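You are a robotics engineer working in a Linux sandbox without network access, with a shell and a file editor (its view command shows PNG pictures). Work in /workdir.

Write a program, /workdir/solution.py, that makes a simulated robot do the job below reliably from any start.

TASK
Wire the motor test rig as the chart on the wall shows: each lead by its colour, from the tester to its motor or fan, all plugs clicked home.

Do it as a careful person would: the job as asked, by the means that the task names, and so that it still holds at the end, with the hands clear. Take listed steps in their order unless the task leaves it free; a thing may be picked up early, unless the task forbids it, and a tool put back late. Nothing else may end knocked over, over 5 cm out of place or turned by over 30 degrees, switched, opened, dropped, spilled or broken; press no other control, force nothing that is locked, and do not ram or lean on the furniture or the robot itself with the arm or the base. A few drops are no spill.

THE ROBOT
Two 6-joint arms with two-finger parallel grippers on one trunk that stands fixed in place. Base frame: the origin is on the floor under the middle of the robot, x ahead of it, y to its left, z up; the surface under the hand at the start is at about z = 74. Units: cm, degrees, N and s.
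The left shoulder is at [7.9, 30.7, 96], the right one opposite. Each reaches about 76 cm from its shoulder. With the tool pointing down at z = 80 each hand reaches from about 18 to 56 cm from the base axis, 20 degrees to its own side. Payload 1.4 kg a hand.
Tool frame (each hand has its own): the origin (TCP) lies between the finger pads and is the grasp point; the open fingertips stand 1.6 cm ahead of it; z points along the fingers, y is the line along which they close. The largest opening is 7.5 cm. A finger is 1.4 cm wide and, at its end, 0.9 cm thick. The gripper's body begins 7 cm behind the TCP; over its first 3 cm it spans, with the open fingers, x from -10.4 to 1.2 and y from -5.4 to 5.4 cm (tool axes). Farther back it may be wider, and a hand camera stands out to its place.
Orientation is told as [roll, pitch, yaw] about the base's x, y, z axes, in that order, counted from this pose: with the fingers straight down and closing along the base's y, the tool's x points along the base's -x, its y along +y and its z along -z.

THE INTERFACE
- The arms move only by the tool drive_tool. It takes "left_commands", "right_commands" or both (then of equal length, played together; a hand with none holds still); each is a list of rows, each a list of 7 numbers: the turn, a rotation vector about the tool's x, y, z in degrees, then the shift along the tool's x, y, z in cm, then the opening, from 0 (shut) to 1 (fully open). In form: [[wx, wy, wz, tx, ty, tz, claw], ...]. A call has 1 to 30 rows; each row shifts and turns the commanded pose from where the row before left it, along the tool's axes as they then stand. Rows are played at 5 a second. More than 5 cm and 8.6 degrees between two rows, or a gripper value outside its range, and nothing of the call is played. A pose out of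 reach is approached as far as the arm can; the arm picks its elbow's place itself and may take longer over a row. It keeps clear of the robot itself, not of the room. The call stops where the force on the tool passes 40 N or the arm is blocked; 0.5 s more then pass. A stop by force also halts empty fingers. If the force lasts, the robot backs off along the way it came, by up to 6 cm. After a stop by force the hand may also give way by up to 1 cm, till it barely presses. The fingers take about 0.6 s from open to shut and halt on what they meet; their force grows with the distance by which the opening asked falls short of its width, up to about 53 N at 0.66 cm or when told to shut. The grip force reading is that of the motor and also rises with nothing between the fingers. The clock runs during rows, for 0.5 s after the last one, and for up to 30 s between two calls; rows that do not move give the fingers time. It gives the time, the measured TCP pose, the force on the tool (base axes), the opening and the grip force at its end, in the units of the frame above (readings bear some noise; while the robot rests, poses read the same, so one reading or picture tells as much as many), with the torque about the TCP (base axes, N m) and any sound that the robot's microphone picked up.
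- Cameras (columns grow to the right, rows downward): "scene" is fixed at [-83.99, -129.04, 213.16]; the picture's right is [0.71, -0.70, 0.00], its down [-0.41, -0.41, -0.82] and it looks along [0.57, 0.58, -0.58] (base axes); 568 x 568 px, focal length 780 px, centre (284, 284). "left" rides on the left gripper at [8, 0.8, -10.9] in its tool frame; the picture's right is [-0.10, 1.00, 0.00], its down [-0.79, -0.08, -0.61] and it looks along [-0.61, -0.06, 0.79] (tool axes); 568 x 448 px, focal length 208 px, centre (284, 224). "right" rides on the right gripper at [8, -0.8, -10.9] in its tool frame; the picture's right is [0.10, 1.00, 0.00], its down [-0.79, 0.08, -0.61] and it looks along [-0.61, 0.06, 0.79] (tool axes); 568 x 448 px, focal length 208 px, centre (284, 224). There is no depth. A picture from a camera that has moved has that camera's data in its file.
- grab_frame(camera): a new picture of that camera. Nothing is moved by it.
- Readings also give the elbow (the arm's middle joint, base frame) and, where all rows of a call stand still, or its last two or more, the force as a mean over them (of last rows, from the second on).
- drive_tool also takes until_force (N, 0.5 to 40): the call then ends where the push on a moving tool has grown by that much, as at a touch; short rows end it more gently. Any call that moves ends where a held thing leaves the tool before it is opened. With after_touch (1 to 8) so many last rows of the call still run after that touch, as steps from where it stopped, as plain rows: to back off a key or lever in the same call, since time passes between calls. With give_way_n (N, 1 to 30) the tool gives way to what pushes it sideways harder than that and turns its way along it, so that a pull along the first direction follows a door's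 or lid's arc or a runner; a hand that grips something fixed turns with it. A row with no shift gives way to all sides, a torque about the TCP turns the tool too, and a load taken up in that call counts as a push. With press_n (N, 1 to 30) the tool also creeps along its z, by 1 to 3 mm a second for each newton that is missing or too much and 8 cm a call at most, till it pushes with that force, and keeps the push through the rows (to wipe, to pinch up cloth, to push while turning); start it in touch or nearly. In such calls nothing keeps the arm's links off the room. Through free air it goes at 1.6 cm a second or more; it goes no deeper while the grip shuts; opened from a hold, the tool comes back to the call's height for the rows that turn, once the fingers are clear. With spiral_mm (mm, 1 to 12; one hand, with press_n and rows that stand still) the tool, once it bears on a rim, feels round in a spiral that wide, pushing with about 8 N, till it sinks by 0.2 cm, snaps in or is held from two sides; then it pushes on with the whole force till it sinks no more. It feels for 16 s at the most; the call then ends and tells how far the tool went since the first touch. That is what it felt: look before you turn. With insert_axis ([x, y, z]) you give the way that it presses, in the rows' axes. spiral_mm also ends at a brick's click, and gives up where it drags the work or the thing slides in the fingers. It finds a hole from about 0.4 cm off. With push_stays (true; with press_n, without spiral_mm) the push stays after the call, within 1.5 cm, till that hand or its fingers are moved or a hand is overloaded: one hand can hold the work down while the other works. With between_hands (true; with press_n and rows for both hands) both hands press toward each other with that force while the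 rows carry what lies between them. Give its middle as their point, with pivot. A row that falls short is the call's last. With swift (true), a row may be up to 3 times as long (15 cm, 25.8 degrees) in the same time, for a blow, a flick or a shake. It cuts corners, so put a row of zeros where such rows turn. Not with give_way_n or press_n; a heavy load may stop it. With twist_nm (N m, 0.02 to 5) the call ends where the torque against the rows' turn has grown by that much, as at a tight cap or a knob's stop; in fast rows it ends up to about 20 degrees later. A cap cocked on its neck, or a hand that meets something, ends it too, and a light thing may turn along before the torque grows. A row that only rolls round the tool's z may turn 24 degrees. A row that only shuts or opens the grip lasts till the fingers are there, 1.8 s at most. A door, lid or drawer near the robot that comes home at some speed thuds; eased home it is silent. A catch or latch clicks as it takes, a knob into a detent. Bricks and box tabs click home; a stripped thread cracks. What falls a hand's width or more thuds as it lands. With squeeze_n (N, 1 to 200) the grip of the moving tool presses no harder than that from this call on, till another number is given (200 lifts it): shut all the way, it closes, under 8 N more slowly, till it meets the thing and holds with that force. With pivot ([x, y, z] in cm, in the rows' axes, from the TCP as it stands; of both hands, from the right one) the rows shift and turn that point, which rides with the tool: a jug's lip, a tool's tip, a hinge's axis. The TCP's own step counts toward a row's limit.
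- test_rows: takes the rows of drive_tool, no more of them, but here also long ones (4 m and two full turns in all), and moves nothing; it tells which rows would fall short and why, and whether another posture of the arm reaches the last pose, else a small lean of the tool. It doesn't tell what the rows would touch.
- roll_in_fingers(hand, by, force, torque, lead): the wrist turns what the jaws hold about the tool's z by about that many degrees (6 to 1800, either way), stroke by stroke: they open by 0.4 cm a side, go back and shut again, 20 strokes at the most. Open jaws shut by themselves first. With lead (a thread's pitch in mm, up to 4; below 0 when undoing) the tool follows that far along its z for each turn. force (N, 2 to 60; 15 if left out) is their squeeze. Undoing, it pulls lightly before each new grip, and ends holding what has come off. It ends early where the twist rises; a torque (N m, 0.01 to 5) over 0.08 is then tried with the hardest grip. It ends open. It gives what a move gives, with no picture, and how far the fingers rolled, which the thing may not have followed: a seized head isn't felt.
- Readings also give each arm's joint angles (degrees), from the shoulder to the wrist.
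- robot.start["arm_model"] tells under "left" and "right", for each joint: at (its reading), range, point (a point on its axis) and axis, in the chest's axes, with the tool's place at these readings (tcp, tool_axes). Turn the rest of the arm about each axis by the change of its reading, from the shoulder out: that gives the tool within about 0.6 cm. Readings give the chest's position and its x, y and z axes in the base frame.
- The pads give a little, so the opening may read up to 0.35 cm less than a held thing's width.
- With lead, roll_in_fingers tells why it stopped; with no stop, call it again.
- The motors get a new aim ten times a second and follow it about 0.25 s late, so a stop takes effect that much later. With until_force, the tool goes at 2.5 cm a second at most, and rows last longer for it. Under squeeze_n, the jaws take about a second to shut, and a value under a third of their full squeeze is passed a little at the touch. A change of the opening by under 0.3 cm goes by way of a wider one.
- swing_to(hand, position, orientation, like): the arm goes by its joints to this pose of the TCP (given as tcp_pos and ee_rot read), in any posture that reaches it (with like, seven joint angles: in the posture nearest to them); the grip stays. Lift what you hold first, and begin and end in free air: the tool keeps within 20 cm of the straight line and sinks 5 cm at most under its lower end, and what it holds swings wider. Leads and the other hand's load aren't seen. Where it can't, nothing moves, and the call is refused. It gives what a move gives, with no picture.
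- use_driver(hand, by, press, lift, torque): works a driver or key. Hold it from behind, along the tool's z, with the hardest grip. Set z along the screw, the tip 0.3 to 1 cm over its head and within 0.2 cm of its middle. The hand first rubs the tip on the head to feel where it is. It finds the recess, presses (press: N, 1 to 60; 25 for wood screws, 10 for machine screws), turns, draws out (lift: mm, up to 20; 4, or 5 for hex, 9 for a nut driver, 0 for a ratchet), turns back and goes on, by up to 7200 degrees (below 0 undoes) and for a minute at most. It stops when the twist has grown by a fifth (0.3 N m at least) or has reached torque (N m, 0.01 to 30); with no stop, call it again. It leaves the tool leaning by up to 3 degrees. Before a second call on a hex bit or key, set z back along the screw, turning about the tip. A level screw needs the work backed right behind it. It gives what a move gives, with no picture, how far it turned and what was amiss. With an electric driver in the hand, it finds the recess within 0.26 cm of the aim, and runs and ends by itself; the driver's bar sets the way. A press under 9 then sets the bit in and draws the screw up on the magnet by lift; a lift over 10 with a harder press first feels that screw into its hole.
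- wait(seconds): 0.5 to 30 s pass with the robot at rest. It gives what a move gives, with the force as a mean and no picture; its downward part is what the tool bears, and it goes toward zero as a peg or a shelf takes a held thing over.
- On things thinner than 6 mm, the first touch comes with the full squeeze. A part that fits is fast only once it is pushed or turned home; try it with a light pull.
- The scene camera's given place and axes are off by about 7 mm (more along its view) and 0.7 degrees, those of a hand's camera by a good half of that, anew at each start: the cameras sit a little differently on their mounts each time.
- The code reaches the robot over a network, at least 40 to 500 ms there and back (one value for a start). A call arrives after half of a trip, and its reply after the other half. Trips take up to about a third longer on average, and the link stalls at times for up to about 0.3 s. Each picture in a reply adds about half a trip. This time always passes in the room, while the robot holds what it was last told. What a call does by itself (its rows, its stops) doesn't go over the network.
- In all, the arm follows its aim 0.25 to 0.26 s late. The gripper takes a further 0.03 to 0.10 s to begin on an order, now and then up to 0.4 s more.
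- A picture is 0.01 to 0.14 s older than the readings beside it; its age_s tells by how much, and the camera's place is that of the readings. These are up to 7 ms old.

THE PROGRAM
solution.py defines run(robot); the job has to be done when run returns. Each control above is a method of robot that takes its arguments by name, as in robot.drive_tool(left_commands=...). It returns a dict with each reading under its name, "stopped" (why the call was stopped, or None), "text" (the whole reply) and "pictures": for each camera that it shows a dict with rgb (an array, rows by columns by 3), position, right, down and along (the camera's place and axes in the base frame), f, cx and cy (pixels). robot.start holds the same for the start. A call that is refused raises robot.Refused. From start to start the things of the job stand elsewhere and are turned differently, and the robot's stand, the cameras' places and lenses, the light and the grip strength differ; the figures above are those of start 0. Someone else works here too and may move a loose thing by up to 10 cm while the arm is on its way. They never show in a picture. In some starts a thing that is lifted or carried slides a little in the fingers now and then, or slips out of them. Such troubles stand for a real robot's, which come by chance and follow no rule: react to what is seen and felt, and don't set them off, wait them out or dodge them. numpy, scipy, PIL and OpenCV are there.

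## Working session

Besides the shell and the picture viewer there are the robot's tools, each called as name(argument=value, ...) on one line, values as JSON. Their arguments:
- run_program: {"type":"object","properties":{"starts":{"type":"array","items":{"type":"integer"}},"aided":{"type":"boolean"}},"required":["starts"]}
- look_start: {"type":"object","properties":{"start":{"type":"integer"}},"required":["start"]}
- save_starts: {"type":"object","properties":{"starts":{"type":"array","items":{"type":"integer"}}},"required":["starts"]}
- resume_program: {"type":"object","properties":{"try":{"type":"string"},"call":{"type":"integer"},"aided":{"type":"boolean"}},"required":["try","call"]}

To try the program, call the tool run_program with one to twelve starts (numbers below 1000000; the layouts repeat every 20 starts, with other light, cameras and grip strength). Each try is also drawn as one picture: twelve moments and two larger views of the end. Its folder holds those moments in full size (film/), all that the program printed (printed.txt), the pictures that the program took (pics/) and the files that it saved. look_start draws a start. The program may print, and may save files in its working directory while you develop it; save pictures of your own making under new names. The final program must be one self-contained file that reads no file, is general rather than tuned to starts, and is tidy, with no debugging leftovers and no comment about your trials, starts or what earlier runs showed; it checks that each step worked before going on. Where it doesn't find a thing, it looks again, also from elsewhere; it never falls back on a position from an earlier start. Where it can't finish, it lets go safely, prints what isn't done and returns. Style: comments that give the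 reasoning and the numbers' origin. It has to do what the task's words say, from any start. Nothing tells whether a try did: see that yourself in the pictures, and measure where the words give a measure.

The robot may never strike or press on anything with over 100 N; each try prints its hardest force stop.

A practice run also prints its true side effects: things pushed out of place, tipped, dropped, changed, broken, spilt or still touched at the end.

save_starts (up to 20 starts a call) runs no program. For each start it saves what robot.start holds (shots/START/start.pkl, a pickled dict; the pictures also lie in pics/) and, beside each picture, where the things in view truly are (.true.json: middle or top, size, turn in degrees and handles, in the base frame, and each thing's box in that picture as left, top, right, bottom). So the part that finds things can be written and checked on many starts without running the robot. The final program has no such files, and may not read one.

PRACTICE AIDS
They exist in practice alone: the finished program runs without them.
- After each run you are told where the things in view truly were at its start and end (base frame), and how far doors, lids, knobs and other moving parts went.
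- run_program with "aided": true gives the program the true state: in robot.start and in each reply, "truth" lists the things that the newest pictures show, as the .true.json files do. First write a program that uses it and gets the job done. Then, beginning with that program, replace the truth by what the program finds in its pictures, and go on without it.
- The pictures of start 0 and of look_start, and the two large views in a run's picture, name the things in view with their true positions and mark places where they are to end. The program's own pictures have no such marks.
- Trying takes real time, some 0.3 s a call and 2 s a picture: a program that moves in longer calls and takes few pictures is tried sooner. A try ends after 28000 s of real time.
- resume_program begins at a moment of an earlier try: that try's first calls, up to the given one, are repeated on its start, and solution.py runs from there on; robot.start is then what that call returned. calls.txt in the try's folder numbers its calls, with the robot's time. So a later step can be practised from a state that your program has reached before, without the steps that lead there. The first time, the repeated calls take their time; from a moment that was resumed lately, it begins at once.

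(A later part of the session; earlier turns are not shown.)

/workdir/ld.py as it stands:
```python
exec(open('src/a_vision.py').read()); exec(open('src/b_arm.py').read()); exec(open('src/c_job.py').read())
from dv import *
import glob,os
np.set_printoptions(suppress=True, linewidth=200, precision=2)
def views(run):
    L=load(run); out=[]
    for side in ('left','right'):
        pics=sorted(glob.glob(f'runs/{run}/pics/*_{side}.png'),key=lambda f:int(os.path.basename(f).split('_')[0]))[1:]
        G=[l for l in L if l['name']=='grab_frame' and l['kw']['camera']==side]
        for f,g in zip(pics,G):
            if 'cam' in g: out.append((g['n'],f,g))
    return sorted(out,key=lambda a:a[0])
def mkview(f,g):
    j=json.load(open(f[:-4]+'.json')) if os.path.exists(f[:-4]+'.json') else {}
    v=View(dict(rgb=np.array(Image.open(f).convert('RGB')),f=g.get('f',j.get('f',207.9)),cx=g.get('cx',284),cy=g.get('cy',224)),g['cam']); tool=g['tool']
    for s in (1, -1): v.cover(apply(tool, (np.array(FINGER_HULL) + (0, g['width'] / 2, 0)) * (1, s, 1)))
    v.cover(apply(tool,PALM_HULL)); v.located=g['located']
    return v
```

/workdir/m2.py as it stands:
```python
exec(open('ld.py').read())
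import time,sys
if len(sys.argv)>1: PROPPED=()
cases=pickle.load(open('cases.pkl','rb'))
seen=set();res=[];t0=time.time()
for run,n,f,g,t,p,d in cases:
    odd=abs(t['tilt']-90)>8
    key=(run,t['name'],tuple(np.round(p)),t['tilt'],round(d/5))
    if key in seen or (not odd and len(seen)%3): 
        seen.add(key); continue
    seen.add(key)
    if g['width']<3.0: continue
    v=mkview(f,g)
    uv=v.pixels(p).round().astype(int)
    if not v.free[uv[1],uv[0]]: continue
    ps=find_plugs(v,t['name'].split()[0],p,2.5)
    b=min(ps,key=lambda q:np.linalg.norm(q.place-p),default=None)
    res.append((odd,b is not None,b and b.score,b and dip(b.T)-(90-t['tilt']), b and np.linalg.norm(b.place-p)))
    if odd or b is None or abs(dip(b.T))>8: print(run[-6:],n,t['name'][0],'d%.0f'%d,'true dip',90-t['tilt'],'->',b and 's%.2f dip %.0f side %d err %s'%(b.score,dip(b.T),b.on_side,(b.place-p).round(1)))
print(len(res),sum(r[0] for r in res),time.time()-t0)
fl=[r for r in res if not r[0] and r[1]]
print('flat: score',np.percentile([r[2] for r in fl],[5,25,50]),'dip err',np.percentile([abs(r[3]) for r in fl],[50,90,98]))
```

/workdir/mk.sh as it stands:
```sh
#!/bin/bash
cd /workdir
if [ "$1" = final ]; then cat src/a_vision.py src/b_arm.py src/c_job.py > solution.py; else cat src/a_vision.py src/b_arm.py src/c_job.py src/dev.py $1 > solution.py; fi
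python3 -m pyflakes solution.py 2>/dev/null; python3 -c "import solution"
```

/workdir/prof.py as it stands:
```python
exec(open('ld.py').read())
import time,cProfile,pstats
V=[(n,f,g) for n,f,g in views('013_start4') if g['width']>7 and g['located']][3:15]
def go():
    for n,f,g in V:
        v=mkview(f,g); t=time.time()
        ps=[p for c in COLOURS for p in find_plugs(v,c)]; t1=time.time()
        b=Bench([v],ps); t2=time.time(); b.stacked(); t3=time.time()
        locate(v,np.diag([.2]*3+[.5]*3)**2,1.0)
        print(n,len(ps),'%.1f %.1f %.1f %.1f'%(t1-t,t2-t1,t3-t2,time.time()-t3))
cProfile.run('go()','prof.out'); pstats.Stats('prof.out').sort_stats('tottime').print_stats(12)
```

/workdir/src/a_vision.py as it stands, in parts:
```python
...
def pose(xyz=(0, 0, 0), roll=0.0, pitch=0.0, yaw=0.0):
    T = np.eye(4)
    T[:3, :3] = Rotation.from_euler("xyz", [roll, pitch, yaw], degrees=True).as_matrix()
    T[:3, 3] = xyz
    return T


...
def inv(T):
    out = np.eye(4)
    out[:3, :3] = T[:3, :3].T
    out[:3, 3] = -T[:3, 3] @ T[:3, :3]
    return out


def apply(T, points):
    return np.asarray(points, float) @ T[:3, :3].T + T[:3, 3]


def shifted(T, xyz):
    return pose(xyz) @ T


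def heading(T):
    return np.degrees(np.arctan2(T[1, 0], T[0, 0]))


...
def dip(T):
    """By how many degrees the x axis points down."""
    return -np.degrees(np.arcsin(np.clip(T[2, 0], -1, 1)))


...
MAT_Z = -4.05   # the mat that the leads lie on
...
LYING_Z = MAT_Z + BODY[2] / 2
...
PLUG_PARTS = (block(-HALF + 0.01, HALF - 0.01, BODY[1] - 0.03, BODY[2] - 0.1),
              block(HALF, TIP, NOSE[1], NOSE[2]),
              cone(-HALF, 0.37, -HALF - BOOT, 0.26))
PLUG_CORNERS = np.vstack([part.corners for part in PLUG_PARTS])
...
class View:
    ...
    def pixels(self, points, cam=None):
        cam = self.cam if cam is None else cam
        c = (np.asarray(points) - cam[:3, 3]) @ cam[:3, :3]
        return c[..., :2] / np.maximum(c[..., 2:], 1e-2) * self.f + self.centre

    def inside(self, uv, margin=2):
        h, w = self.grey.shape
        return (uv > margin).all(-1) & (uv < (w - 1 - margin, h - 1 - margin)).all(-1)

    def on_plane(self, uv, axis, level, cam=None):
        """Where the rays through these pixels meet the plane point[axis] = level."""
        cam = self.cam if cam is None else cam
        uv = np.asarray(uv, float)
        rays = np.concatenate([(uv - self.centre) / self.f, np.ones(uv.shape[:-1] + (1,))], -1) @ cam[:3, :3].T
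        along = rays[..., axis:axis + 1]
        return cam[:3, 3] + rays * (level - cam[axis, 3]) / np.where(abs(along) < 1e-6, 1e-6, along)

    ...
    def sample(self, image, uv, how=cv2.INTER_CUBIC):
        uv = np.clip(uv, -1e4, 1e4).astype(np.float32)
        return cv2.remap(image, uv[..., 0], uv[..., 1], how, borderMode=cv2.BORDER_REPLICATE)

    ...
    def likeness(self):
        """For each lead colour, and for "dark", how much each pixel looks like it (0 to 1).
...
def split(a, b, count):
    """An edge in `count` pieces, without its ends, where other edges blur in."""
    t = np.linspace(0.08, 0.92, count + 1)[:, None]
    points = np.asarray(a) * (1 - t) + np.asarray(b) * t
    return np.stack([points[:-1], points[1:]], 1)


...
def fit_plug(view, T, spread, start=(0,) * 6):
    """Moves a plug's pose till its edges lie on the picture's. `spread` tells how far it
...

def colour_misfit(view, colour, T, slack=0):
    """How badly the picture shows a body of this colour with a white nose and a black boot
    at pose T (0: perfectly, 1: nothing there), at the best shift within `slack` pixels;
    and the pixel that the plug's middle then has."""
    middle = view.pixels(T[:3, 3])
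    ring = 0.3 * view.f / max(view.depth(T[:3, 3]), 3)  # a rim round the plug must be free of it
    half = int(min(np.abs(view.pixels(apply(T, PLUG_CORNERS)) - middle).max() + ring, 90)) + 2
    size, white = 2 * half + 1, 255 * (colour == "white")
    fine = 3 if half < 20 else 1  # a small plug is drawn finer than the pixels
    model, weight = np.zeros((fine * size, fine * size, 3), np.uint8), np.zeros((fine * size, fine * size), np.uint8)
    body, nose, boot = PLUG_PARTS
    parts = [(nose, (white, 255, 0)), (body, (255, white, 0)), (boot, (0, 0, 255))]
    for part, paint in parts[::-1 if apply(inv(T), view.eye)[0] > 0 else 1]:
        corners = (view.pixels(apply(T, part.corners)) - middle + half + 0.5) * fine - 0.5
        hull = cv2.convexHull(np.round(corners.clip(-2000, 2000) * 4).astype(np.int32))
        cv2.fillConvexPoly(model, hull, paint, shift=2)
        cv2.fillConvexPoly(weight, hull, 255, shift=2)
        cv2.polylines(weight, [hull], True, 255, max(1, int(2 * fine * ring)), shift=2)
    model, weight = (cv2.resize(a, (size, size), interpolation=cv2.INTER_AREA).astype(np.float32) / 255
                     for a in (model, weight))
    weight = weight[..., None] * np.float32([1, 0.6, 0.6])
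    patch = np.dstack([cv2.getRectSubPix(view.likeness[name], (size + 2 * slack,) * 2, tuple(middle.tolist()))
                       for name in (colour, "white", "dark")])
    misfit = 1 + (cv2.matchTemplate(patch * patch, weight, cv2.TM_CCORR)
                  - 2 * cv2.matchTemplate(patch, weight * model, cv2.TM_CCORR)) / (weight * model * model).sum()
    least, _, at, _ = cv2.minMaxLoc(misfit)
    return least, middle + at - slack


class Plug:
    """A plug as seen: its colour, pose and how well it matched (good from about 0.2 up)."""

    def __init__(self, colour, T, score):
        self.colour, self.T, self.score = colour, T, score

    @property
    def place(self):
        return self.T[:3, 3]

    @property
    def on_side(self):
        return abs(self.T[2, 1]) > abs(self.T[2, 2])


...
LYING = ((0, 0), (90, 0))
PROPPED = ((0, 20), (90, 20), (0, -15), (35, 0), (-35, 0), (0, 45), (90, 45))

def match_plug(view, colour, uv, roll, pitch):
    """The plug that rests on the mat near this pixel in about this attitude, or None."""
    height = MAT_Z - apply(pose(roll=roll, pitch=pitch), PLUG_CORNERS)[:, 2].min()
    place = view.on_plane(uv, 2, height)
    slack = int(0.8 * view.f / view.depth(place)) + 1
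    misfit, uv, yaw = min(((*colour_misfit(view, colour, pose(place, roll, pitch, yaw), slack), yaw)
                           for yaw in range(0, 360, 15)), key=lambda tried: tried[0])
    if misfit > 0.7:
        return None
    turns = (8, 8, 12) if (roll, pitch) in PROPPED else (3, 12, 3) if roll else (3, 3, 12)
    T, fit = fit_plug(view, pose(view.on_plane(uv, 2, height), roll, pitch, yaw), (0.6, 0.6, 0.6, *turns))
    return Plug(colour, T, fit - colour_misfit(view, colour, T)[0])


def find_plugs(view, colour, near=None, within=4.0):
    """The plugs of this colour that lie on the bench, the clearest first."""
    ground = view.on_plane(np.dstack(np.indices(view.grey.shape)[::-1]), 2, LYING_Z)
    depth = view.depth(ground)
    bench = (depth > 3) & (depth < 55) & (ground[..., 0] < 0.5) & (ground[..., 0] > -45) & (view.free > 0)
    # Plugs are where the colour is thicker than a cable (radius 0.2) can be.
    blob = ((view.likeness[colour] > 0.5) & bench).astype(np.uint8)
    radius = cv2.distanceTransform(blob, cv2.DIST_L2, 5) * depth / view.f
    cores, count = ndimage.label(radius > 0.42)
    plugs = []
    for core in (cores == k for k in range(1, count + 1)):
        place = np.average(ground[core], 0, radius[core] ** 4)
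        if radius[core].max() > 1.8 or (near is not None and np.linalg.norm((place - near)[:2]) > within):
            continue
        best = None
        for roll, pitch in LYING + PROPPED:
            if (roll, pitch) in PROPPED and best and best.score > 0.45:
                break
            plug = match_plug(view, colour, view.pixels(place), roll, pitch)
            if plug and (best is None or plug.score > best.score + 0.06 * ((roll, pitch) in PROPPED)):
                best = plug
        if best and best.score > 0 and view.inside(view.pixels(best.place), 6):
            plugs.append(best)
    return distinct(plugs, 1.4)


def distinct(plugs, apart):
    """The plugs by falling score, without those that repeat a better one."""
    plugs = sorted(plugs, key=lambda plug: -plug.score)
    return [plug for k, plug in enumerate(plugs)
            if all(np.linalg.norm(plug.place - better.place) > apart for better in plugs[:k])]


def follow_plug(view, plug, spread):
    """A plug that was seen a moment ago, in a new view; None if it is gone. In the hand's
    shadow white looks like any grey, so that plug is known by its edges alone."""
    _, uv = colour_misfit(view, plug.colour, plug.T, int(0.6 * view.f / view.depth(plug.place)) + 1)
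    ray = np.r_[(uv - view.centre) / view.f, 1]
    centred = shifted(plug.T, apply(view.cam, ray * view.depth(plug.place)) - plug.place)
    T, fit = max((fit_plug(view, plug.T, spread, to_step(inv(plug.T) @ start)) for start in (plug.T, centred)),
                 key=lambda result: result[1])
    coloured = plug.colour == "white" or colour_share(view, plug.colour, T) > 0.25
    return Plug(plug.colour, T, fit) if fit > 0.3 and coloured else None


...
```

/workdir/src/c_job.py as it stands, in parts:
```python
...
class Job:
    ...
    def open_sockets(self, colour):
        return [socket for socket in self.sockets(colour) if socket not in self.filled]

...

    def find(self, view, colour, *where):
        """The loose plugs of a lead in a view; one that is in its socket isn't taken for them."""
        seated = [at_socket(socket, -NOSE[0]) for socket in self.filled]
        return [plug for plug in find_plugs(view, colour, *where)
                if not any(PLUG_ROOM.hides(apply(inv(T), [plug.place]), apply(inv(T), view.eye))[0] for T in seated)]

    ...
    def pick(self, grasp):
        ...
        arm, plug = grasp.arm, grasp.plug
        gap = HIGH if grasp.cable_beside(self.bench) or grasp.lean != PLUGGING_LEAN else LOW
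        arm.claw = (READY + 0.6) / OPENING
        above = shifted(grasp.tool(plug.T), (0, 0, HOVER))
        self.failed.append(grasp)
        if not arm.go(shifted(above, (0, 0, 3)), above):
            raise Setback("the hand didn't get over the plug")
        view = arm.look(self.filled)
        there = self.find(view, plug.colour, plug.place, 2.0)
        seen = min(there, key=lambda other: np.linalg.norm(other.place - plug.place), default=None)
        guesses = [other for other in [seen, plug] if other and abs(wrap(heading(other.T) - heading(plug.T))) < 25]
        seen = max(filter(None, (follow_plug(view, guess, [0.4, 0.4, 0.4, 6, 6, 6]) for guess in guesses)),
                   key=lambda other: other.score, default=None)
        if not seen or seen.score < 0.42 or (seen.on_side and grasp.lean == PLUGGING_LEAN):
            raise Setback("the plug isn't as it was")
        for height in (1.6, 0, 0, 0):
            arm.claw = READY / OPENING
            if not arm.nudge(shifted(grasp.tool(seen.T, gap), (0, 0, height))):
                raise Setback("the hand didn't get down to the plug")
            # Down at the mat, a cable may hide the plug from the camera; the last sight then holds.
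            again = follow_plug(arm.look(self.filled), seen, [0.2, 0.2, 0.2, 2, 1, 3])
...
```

```bash
cd /workdir && python3 - <<'E'
def sub(s, a, b, new):
    i=s.index(a); j=s.index(b,i)
    return s[:i]+new+s[j:]
s=open('src/a_vision.py').read()
s=sub(s,"def colour_misfit(","class Plug:",'''def colour_misfit(view, colour, T, slack=0.0):
    """How badly the picture shows a body of this colour with a white nose and a black boot
    at pose T (0: perfectly, 1: nothing there), at the best shift within `slack` cm;
    and the pixel that the plug's middle then has."""
    middle, per_cm = view.pixels(T[:3, 3]), view.f / max(view.depth(T[:3, 3]), 3)
    zoom = min(1, 8 / per_cm)   # 8 pixels a centimetre are enough
    ring = 0.3 * per_cm * zoom  # a rim round the plug must be free of it
    half = int(min(np.abs(view.pixels(apply(T, PLUG_CORNERS)) - middle).max() * zoom + ring, 40)) + 2
    size, white, slack = 2 * half + 1, 255 * (colour == "white"), int(np.ceil(slack * per_cm * zoom))
    model, weight = np.zeros((3 * size, 3 * size, 3), np.uint8), np.zeros((3 * size, 3 * size), np.uint8)
    body, nose, boot = PLUG_PARTS
    parts = [(nose, (white, 255, 0)), (body, (255, white, 0)), (boot, (0, 0, 255))]
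    for part, paint in parts[::-1 if apply(inv(T), view.eye)[0] > 0 else 1]:
        corners = ((view.pixels(apply(T, part.corners)) - middle) * zoom + half + 0.5) * 3 - 0.5
        hull = cv2.convexHull(np.round(corners.clip(-2000, 2000) * 4).astype(np.int32))
        cv2.fillConvexPoly(model, hull, paint, shift=2)
        cv2.fillConvexPoly(weight, hull, 255, shift=2)
        cv2.polylines(weight, [hull], True, 255, max(1, int(6 * ring)), shift=2)
    model, weight = (cv2.resize(a, (size, size), interpolation=cv2.INTER_AREA).astype(np.float32) / 255
                     for a in (model, weight))
    weight = weight[..., None] * np.float32([1, 0.6, 0.6])
    uv = middle + (np.dstack(np.indices((size + 2 * slack,) * 2)[::-1]) - half - slack) / zoom
    patch = np.dstack([view.sample(view.likeness[name], uv, cv2.INTER_LINEAR) for name in (colour, "white", "dark")])
    misfit = 1 + (cv2.matchTemplate(patch * patch, weight, cv2.TM_CCORR)
                  - 2 * cv2.matchTemplate(patch, weight * model, cv2.TM_CCORR)) / (weight * model * model).sum()
    least, _, at, _ = cv2.minMaxLoc(misfit)
    return least, middle + np.subtract(at, slack) / zoom


''')
s=sub(s,"def match_plug(","def distinct(",'''def match_plug(view, colour, uv, roll, pitch):
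    """The plug that best fits the picture near this pixel, resting on the mat in about this attitude."""
    height = MAT_Z - apply(pose(roll=roll, pitch=pitch), PLUG_CORNERS)[:, 2].min()
    place = view.on_plane(uv, 2, height)
    misfit, uv, yaw = min(((*colour_misfit(view, colour, pose(place, roll, pitch, yaw), 0.8), yaw)
                           for yaw in range(0, 360, 15)), key=lambda tried: tried[0])
    T = pose(view.on_plane(uv, 2, height), roll, pitch, yaw)
    if misfit > 0.7:
        return Plug(colour, T, -misfit)
    turns = (8, 8, 12) if (roll, pitch) in PROPPED else (3, 12, 3) if roll else (3, 3, 12)
    T, fit = fit_plug(view, T, (0.6, 0.6, 0.6, *turns))
    return Plug(colour, T, fit - colour_misfit(view, colour, T)[0])


def find_plugs(view, colour, count=2, near=None):
    """The plugs of this colour that lie on the bench, the clearest first. `count` are expected;
    with `near`, within 2.5 cm of that place."""
    ground = view.on_plane(np.dstack(np.indices(view.grey.shape)[::-1]), 2, LYING_Z)
    depth = view.depth(ground)
    bench = (depth > 3) & (depth < 55) & (ground[..., 0] < 0.5) & (ground[..., 0] > -45) & (view.free > 0)
    # Plugs are where the colour is thicker than a cable (radius 0.2) can be.
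    blob = ((view.likeness[colour] > 0.5) & bench).astype(np.uint8)
    radius = cv2.distanceTransform(blob, cv2.DIST_L2, 5) * depth / view.f
    cores, number = ndimage.label(radius > 0.42)
    found = []
    for core in (cores == k for k in range(1, number + 1)):
        place = np.average(ground[core], 0, radius[core] ** 4)
        if radius[core].max() < 1.8 and (near is None or np.linalg.norm((place - near)[:2]) < 2.5):
            uv = view.pixels(place)
            found.append((max((match_plug(view, colour, uv, *attitude) for attitude in LYING), key=score), uv))
    plugs = []
    for rank, (plug, uv) in enumerate(sorted(found, key=lambda pair: -pair[0].score)):
        if rank < count and -0.8 < plug.score < 0.35 and np.linalg.norm(plug.place - view.eye) < 28:
            propped = max((match_plug(view, colour, uv, *attitude) for attitude in PROPPED), key=score)
            plug = propped if propped.score > plug.score + 0.06 else plug
        if plug.score > 0 and view.inside(view.pixels(plug.place), 6):
            plugs.append(plug)
    return distinct(plugs, 1.4)


def score(plug):
    return plug.score


''')
s=s.replace("plug.T, int(0.6 * view.f / view.depth(plug.place)) + 1)","plug.T, 0.6)")
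s=s.replace("sorted(plugs, key=lambda plug: -plug.score)","sorted(plugs, key=score, reverse=True)")
open('src/a_vision.py','w').write(s)
s=open('src/c_job.py').read()
s=s.replace("def find(self, view, colour, *where):","def find(self, view, colour, near=None):").replace("find_plugs(view, colour, *where)","find_plugs(view, colour, len(self.open_sockets(colour)), near)").replace("self.find(view, plug.colour, plug.place, 2.0)","self.find(view, plug.colour, plug.place)")
s=s.replace("key=lambda other: other.score, default=None)","key=score, default=None)")
open('src/c_job.py','w').write(s)
E
sed -i 's/find_plugs(v,t\[.name.\].split()\[0\],p,2.5)/find_plugs(v,t["name"].split()[0],2,p)/' m2.py
python3 prof.py | cut -c1-150 | grep -v "^$" | head -24; python3 m2.py
```

```text
32 10 5.4 0.2 0.0 0.2
34 7 4.8 0.2 0.0 0.2
51 7 4.0 0.2 0.0 0.2
53 9 3.4 0.2 0.1 0.2
55 10 5.8 0.3 0.0 0.2
57 7 4.5 0.2 0.0 0.2
60 7 2.7 0.2 0.1 0.2
77 7 3.2 0.2 0.1 0.2
79 6 2.4 0.3 0.0 0.2
96 6 2.6 0.2 0.0 0.2
98 7 2.9 0.2 0.0 0.2
100 9 5.2 0.2 0.1 0.2
Mon Dec 21 11:47:19 2026    prof.out
         3817398 function calls (3776346 primitive calls) in 53.310 seconds
   Ordered by: internal time
   List reduced from 617 to 12 due to restriction <12>
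   ncalls  tottime  percall  cumtime  percall filename:lineno(function)
    13803   16.968    0.001   16.968    0.001 {matchTemplate}
    93330    3.466    0.000    3.505    0.000 <string>:203(pixels)
     6846    3.327    0.000   27.766    0.004 <string>:504(colour_misfit)
    95501    2.192    0.000    2.192    0.000 {method 'reduce' of 'numpy.ufunc' objects}
     2472    2.183    0.001    2.321    0.001 <string>:212(on_plane)
      810    2.037    0.003    8.687    0.011 <string>:467(plug_edges)
    90532    1.364    0.000    1.440    0.000 <string>:44(apply)
start1 68 g d20 true dip 3 -> None
start1 380 y d21 true dip 18 -> s0.41 dip 18 side 1 err [-0.1 -0.  -0.1]
start1 397 y d21 true dip 31 -> None
start1 448 y d20 true dip 23 -> s0.39 dip 23 side 0 err [-0.1 -0.  -0.1]
start1 490 y d18 true dip 29 -> s0.06 dip 25 side 0 err [ 0.2  0.7 -0.9]
start1 505 y d17 true dip 29 -> s0.03 dip 25 side 0 err [-0.1  0.9 -0.6]
start1 756 g d17 true dip 26 -> s0.33 dip 29 side 0 err [-0.1 -0.2 -0. ]
start1 806 g d19 true dip -9 -> s0.29 dip -6 side 1 err [-0.1  0.1  0. ]
start1 844 g d18 true dip 21 -> s0.03 dip 22 side 1 err [-0.3  0.1  0.2]
start1 999 g d23 true dip 14 -> s0.46 dip 17 side 0 err [ 0.2  0.  -0.2]
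start1 1143 g d16 true dip 13 -> None
start1 1173 g d15 true dip 53 -> None
start1 1201 g d21 true dip 52 -> None
start2 214 r d16 true dip 13 -> s0.22 dip 12 side 0 err [ 0.  -0.  -0.1]
start2 671 g d14 true dip 21 -> s0.17 dip 20 side 0 err [ 0.   0.  -0.1]
start2 681 g d19 true dip 21 -> s0.37 dip 22 side 0 err [ 0.1 -0.1 -0.4]
start2 702 g d19 true dip 22 -> s0.32 dip 11 side 0 err [ 0.1 -0.3 -1. ]
start2 719 g d14 true dip 22 -> s0.13 dip 22 side 0 err [-0.1  0.2  0. ]
start2 733 g d14 true dip 23 -> None
start2 767 g d15 true dip 23 -> s0.01 dip 21 side 0 err [-0.2  0.4  0.2]
start2 827 g d24 true dip 15 -> s0.33 dip 13 side 0 err [ 0.1 -0.3 -0.5]
70 20 108.93235635757446
flat: score [0.04 0.18 0.37] dip err [0.93 2.51 4.52]
```

```bash
cd /workdir && python3 - <<'E'
def sub(s, a, b, new):
    i=s.index(a); j=s.index(b,i)
    return s[:i]+new+s[j:]
s=open('src/a_vision.py').read()
s=sub(s,"def colour_misfit(","class Plug:",'''def colour_match(view, colour, poses, slack=0.0):
    """Which of these poses, all at one place, best shows as a body of this colour with a white
    nose and a black boot, shifted by up to `slack` cm: its misfit (0: perfect, 1: nothing
    there), the pixel that its middle then has, and the pose."""
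    middle, per_cm = view.pixels(poses[0][:3, 3]), view.f / max(view.depth(poses[0][:3, 3]), 3)
    zoom = min(1, 7 / per_cm)   # 7 pixels a centimetre are enough
    ring = 0.3 * per_cm * zoom  # a rim round the plug must be free of it
    corners = (view.pixels(np.array([apply(T, PLUG_CORNERS) for T in poses])) - middle) * zoom
    half = int(min(np.abs(corners).max() + ring, 30)) + 2
    size, white, slack = 2 * half + 1, 255 * (colour == "white"), int(np.ceil(slack * per_cm * zoom))
    drawings = []
    for T, points in zip(poses, np.round((((corners + half + 0.5) * 3 - 0.5) * 4).clip(-8000, 8000)).astype(np.int32)):
        body, nose, boot = map(cv2.convexHull, np.split(points, (8, 16)))
        parts = [(nose, (white, 255, 0, 255)), (body, (255, white, 0, 255)), (boot, (0, 0, 255, 255))]
        fine = np.zeros((3 * size, 3 * size, 4), np.uint8)  # the three colours, and what counts
        cv2.polylines(fine, [body, nose, boot], True, (0, 0, 0, 255), max(1, int(6 * ring)), shift=2)
        for hull, paint in parts[::-1 if apply(inv(T), view.eye)[0] > 0 else 1]:
            cv2.fillConvexPoly(fine, hull, paint, shift=2)
        drawings.append(cv2.resize(fine, (size, size), interpolation=cv2.INTER_AREA))
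    drawings = np.float32(drawings).transpose(0, 3, 1, 2) / 255
    model = drawings[:, :3].reshape(len(poses), -1)
    weight = (drawings[:, 3:] * np.float32([1, 0.6, 0.6])[:, None, None]).reshape(len(poses), -1)
    uv = middle + (np.dstack(np.indices((size + 2 * slack,) * 2)[::-1]) - half - slack) / zoom
    patch = np.dstack([view.sample(view.likeness[name], uv, cv2.INTER_LINEAR) for name in (colour, "white", "dark")])
    shown = np.lib.stride_tricks.sliding_window_view(patch, (size, size), (0, 1)).reshape(-1, model.shape[1])
    misfit = 1 + (shown ** 2 @ weight.T - 2 * (shown @ (weight * model).T)) / (weight * model ** 2).sum(1)
    row, column, best = np.unravel_index(misfit.argmin(), (2 * slack + 1, 2 * slack + 1, len(poses)))
    return float(misfit.min()), middle + (np.array([column, row]) - slack) / zoom, poses[best]


''')
s=sub(s,"    misfit, uv, yaw = min(((*colour_misfit","    if misfit > 0.7:",'''    misfit, uv, T = colour_match(view, colour, [pose(place, roll, pitch, yaw) for yaw in range(0, 360, 15)], 0.8)
    T = shifted(T, view.on_plane(uv, 2, height) - place)
''')
s=s.replace("colour_misfit(view, colour, T)[0]","colour_match(view, colour, [T])[0]").replace("_, uv = colour_misfit(view, plug.colour, plug.T, 0.6)","_, uv, _ = colour_match(view, plug.colour, [plug.T], 0.6)")
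open('src/a_vision.py','w').write(s)
E
export OMP_NUM_THREADS=1 OPENBLAS_NUM_THREADS=1; python3 prof.py | cut -c1-150 | grep -v "^$" | head -28; cat > m3.py <<'E'
exec(open('ld.py').read())
V={n:(f,g) for n,f,g in views('013_start1')}
for n,c,p in ((397,'yellow',(-11.5,5.5,-2.6)),(1143,'green',(-14,-1.7,-2.8)),(490,'yellow',(-12.7,-4.4,-2.6))):
    v=mkview(*V[n]); uv=v.pixels(np.array(p))
    for att in LYING+PROPPED:
        q=match_plug(v,c,uv,*att); print(n,att,'%.2f'%q.score,'mis %.2f'%colour_match(v,c,[q.T])[0],q.place.round(1),round(heading(q.T)),round(dip(q.T)))
E
python3 m3.py
```

```text
32 10 2.6 0.2 0.0 0.2
34 7 2.2 0.2 0.0 0.2
51 7 1.9 0.3 0.0 0.2
53 9 1.7 0.2 0.1 0.2
55 10 2.5 0.2 0.0 0.2
57 7 2.0 0.2 0.0 0.2
60 7 1.4 0.2 0.0 0.2
77 7 1.6 0.2 0.0 0.2
79 6 1.3 0.2 0.0 0.2
96 6 1.3 0.2 0.0 0.2
98 7 1.4 0.2 0.0 0.2
100 9 2.3 0.2 0.0 0.2
Mon Dec 21 11:50:08 2026    prof.out
         3135509 function calls (3127603 primitive calls) in 28.164 seconds
   Ordered by: internal time
   List reduced from 629 to 12 due to restriction <12>
   ncalls  tottime  percall  cumtime  percall filename:lineno(function)
    60188    2.431    0.000    2.456    0.000 <string>:203(pixels)
     2472    2.324    0.001    2.446    0.001 <string>:212(on_plane)
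    83985    2.082    0.000    2.082    0.000 {method 'reduce' of 'numpy.ufunc' objects}
      810    1.989    0.002    8.529    0.011 <string>:467(plug_edges)
    14580    1.256    0.000    1.867    0.000 <string>:149(hides)
      544    1.195    0.002    3.623    0.007 <string>:504(colour_match)
    69994    0.918    0.000    0.973    0.000 <string>:44(apply)
       12    0.640    0.053    2.778    0.232 <string>:637(__init__)
     7066    0.587    0.000    0.587    0.000 {polylines}
    31170    0.510    0.000    0.510    0.000 {Rodrigues}
397 (0, 0) -0.15 mis 0.50 [-11.1   6.2  -3.3] -28 1
397 (90, 0) -0.16 mis 0.46 [-10.9   5.8  -3.5] 74 -5
397 (0, 20) -0.08 mis 0.47 [-11.4   5.5  -2.7] 0 23
397 (90, 20) -0.07 mis 0.44 [-11.4   5.6  -2.8] 0 24
397 (0, -15) -0.20 mis 0.50 [-11.2   6.   -3.5] 47 -19
397 (35, 0) -0.17 mis 0.46 [-11.    6.3  -3.6] 60 -3
397 (-35, 0) -0.24 mis 0.49 [-11.2   5.9  -3.2] 58 2
397 (0, 45) -0.33 mis 0.59 [-11.7   5.   -2.4] -132 48
397 (90, 45) -0.30 mis 0.58 [-11.9   4.9  -2. ] -80 38
1143 (0, 0) -0.39 mis 0.59 [-14.4  -2.   -3.4] 1 2
1143 (90, 0) -0.20 mis 0.56 [-14.   -1.6  -3.3] 71 2
1143 (0, 20) -0.36 mis 0.58 [-14.3  -1.9  -2.9] -166 24
1143 (90, 20) -0.14 mis 0.54 [-14.   -1.6  -3.1] 74 14
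1143 (0, -15) -0.32 mis 0.55 [-14.2  -1.9  -3.1] 12 -23
1143 (35, 0) -0.31 mis 0.53 [-14.2  -1.7  -3.7] 14 -6
1143 (-35, 0) -0.33 mis 0.57 [-14.4  -2.   -3.2] 16 0
1143 (0, 45) -0.25 mis 0.50 [-14.6  -1.5  -2.2] 0 45
1143 (90, 45) -0.37 mis 0.58 [-14.3  -1.9  -2.2] -168 46
490 (0, 0) -0.29 mis 0.61 [-12.7  -3.9  -3.6] 38 -1
490 (90, 0) -0.27 mis 0.55 [-12.6  -4.6  -2.7] 73 -1
490 (0, 20) 0.04 mis 0.47 [-12.5  -3.8  -3.5] 38 24
490 (90, 20) -0.19 mis 0.54 [-12.6  -4.8  -3.1] 70 20
490 (0, -15) -0.28 mis 0.57 [-12.8  -4.   -3.5] 40 -8
490 (35, 0) -0.17 mis 0.54 [-13.1  -4.6  -2.5] 170 1
490 (-35, 0) -0.18 mis 0.53 [-12.9  -4.3  -2.8] -6 -12
490 (0, 45) -0.28 mis 0.60 [-12.7  -4.6  -2.1] 138 47
490 (90, 45) -0.34 mis 0.62 [-13.   -4.3  -2.4] -10 44
```

```bash
cd /workdir && sed -i 's/^PROPPED = .*/PROPPED = ((0, 20), (90, 20), (0, -15), (45, 20), (-45, 20), (0, 45), (90, 45))/; s/turns = (8, 8, 12) if/turns = (12, 12, 12) if/' src/a_vision.py && export OMP_NUM_THREADS=1 && python3 m3.py | grep -E "45, 20" && ./mk.sh
```

```text
397 (45, 20) 0.08 mis 0.36 [-11.3   6.   -3.1] 2 26
397 (-45, 20) -0.24 mis 0.56 [-11.4   4.9  -2.1] -76 19
1143 (45, 20) -0.33 mis 0.60 [-14.3  -0.8  -3.4] -2 16
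1143 (-45, 20) -0.34 mis 0.56 [-14.   -1.7  -3.7] -168 24
490 (45, 20) -0.08 mis 0.46 [-12.6  -3.8  -3.4] 170 16
490 (-45, 20) 0.11 mis 0.49 [-13.   -4.7  -2.3] 42 26
```

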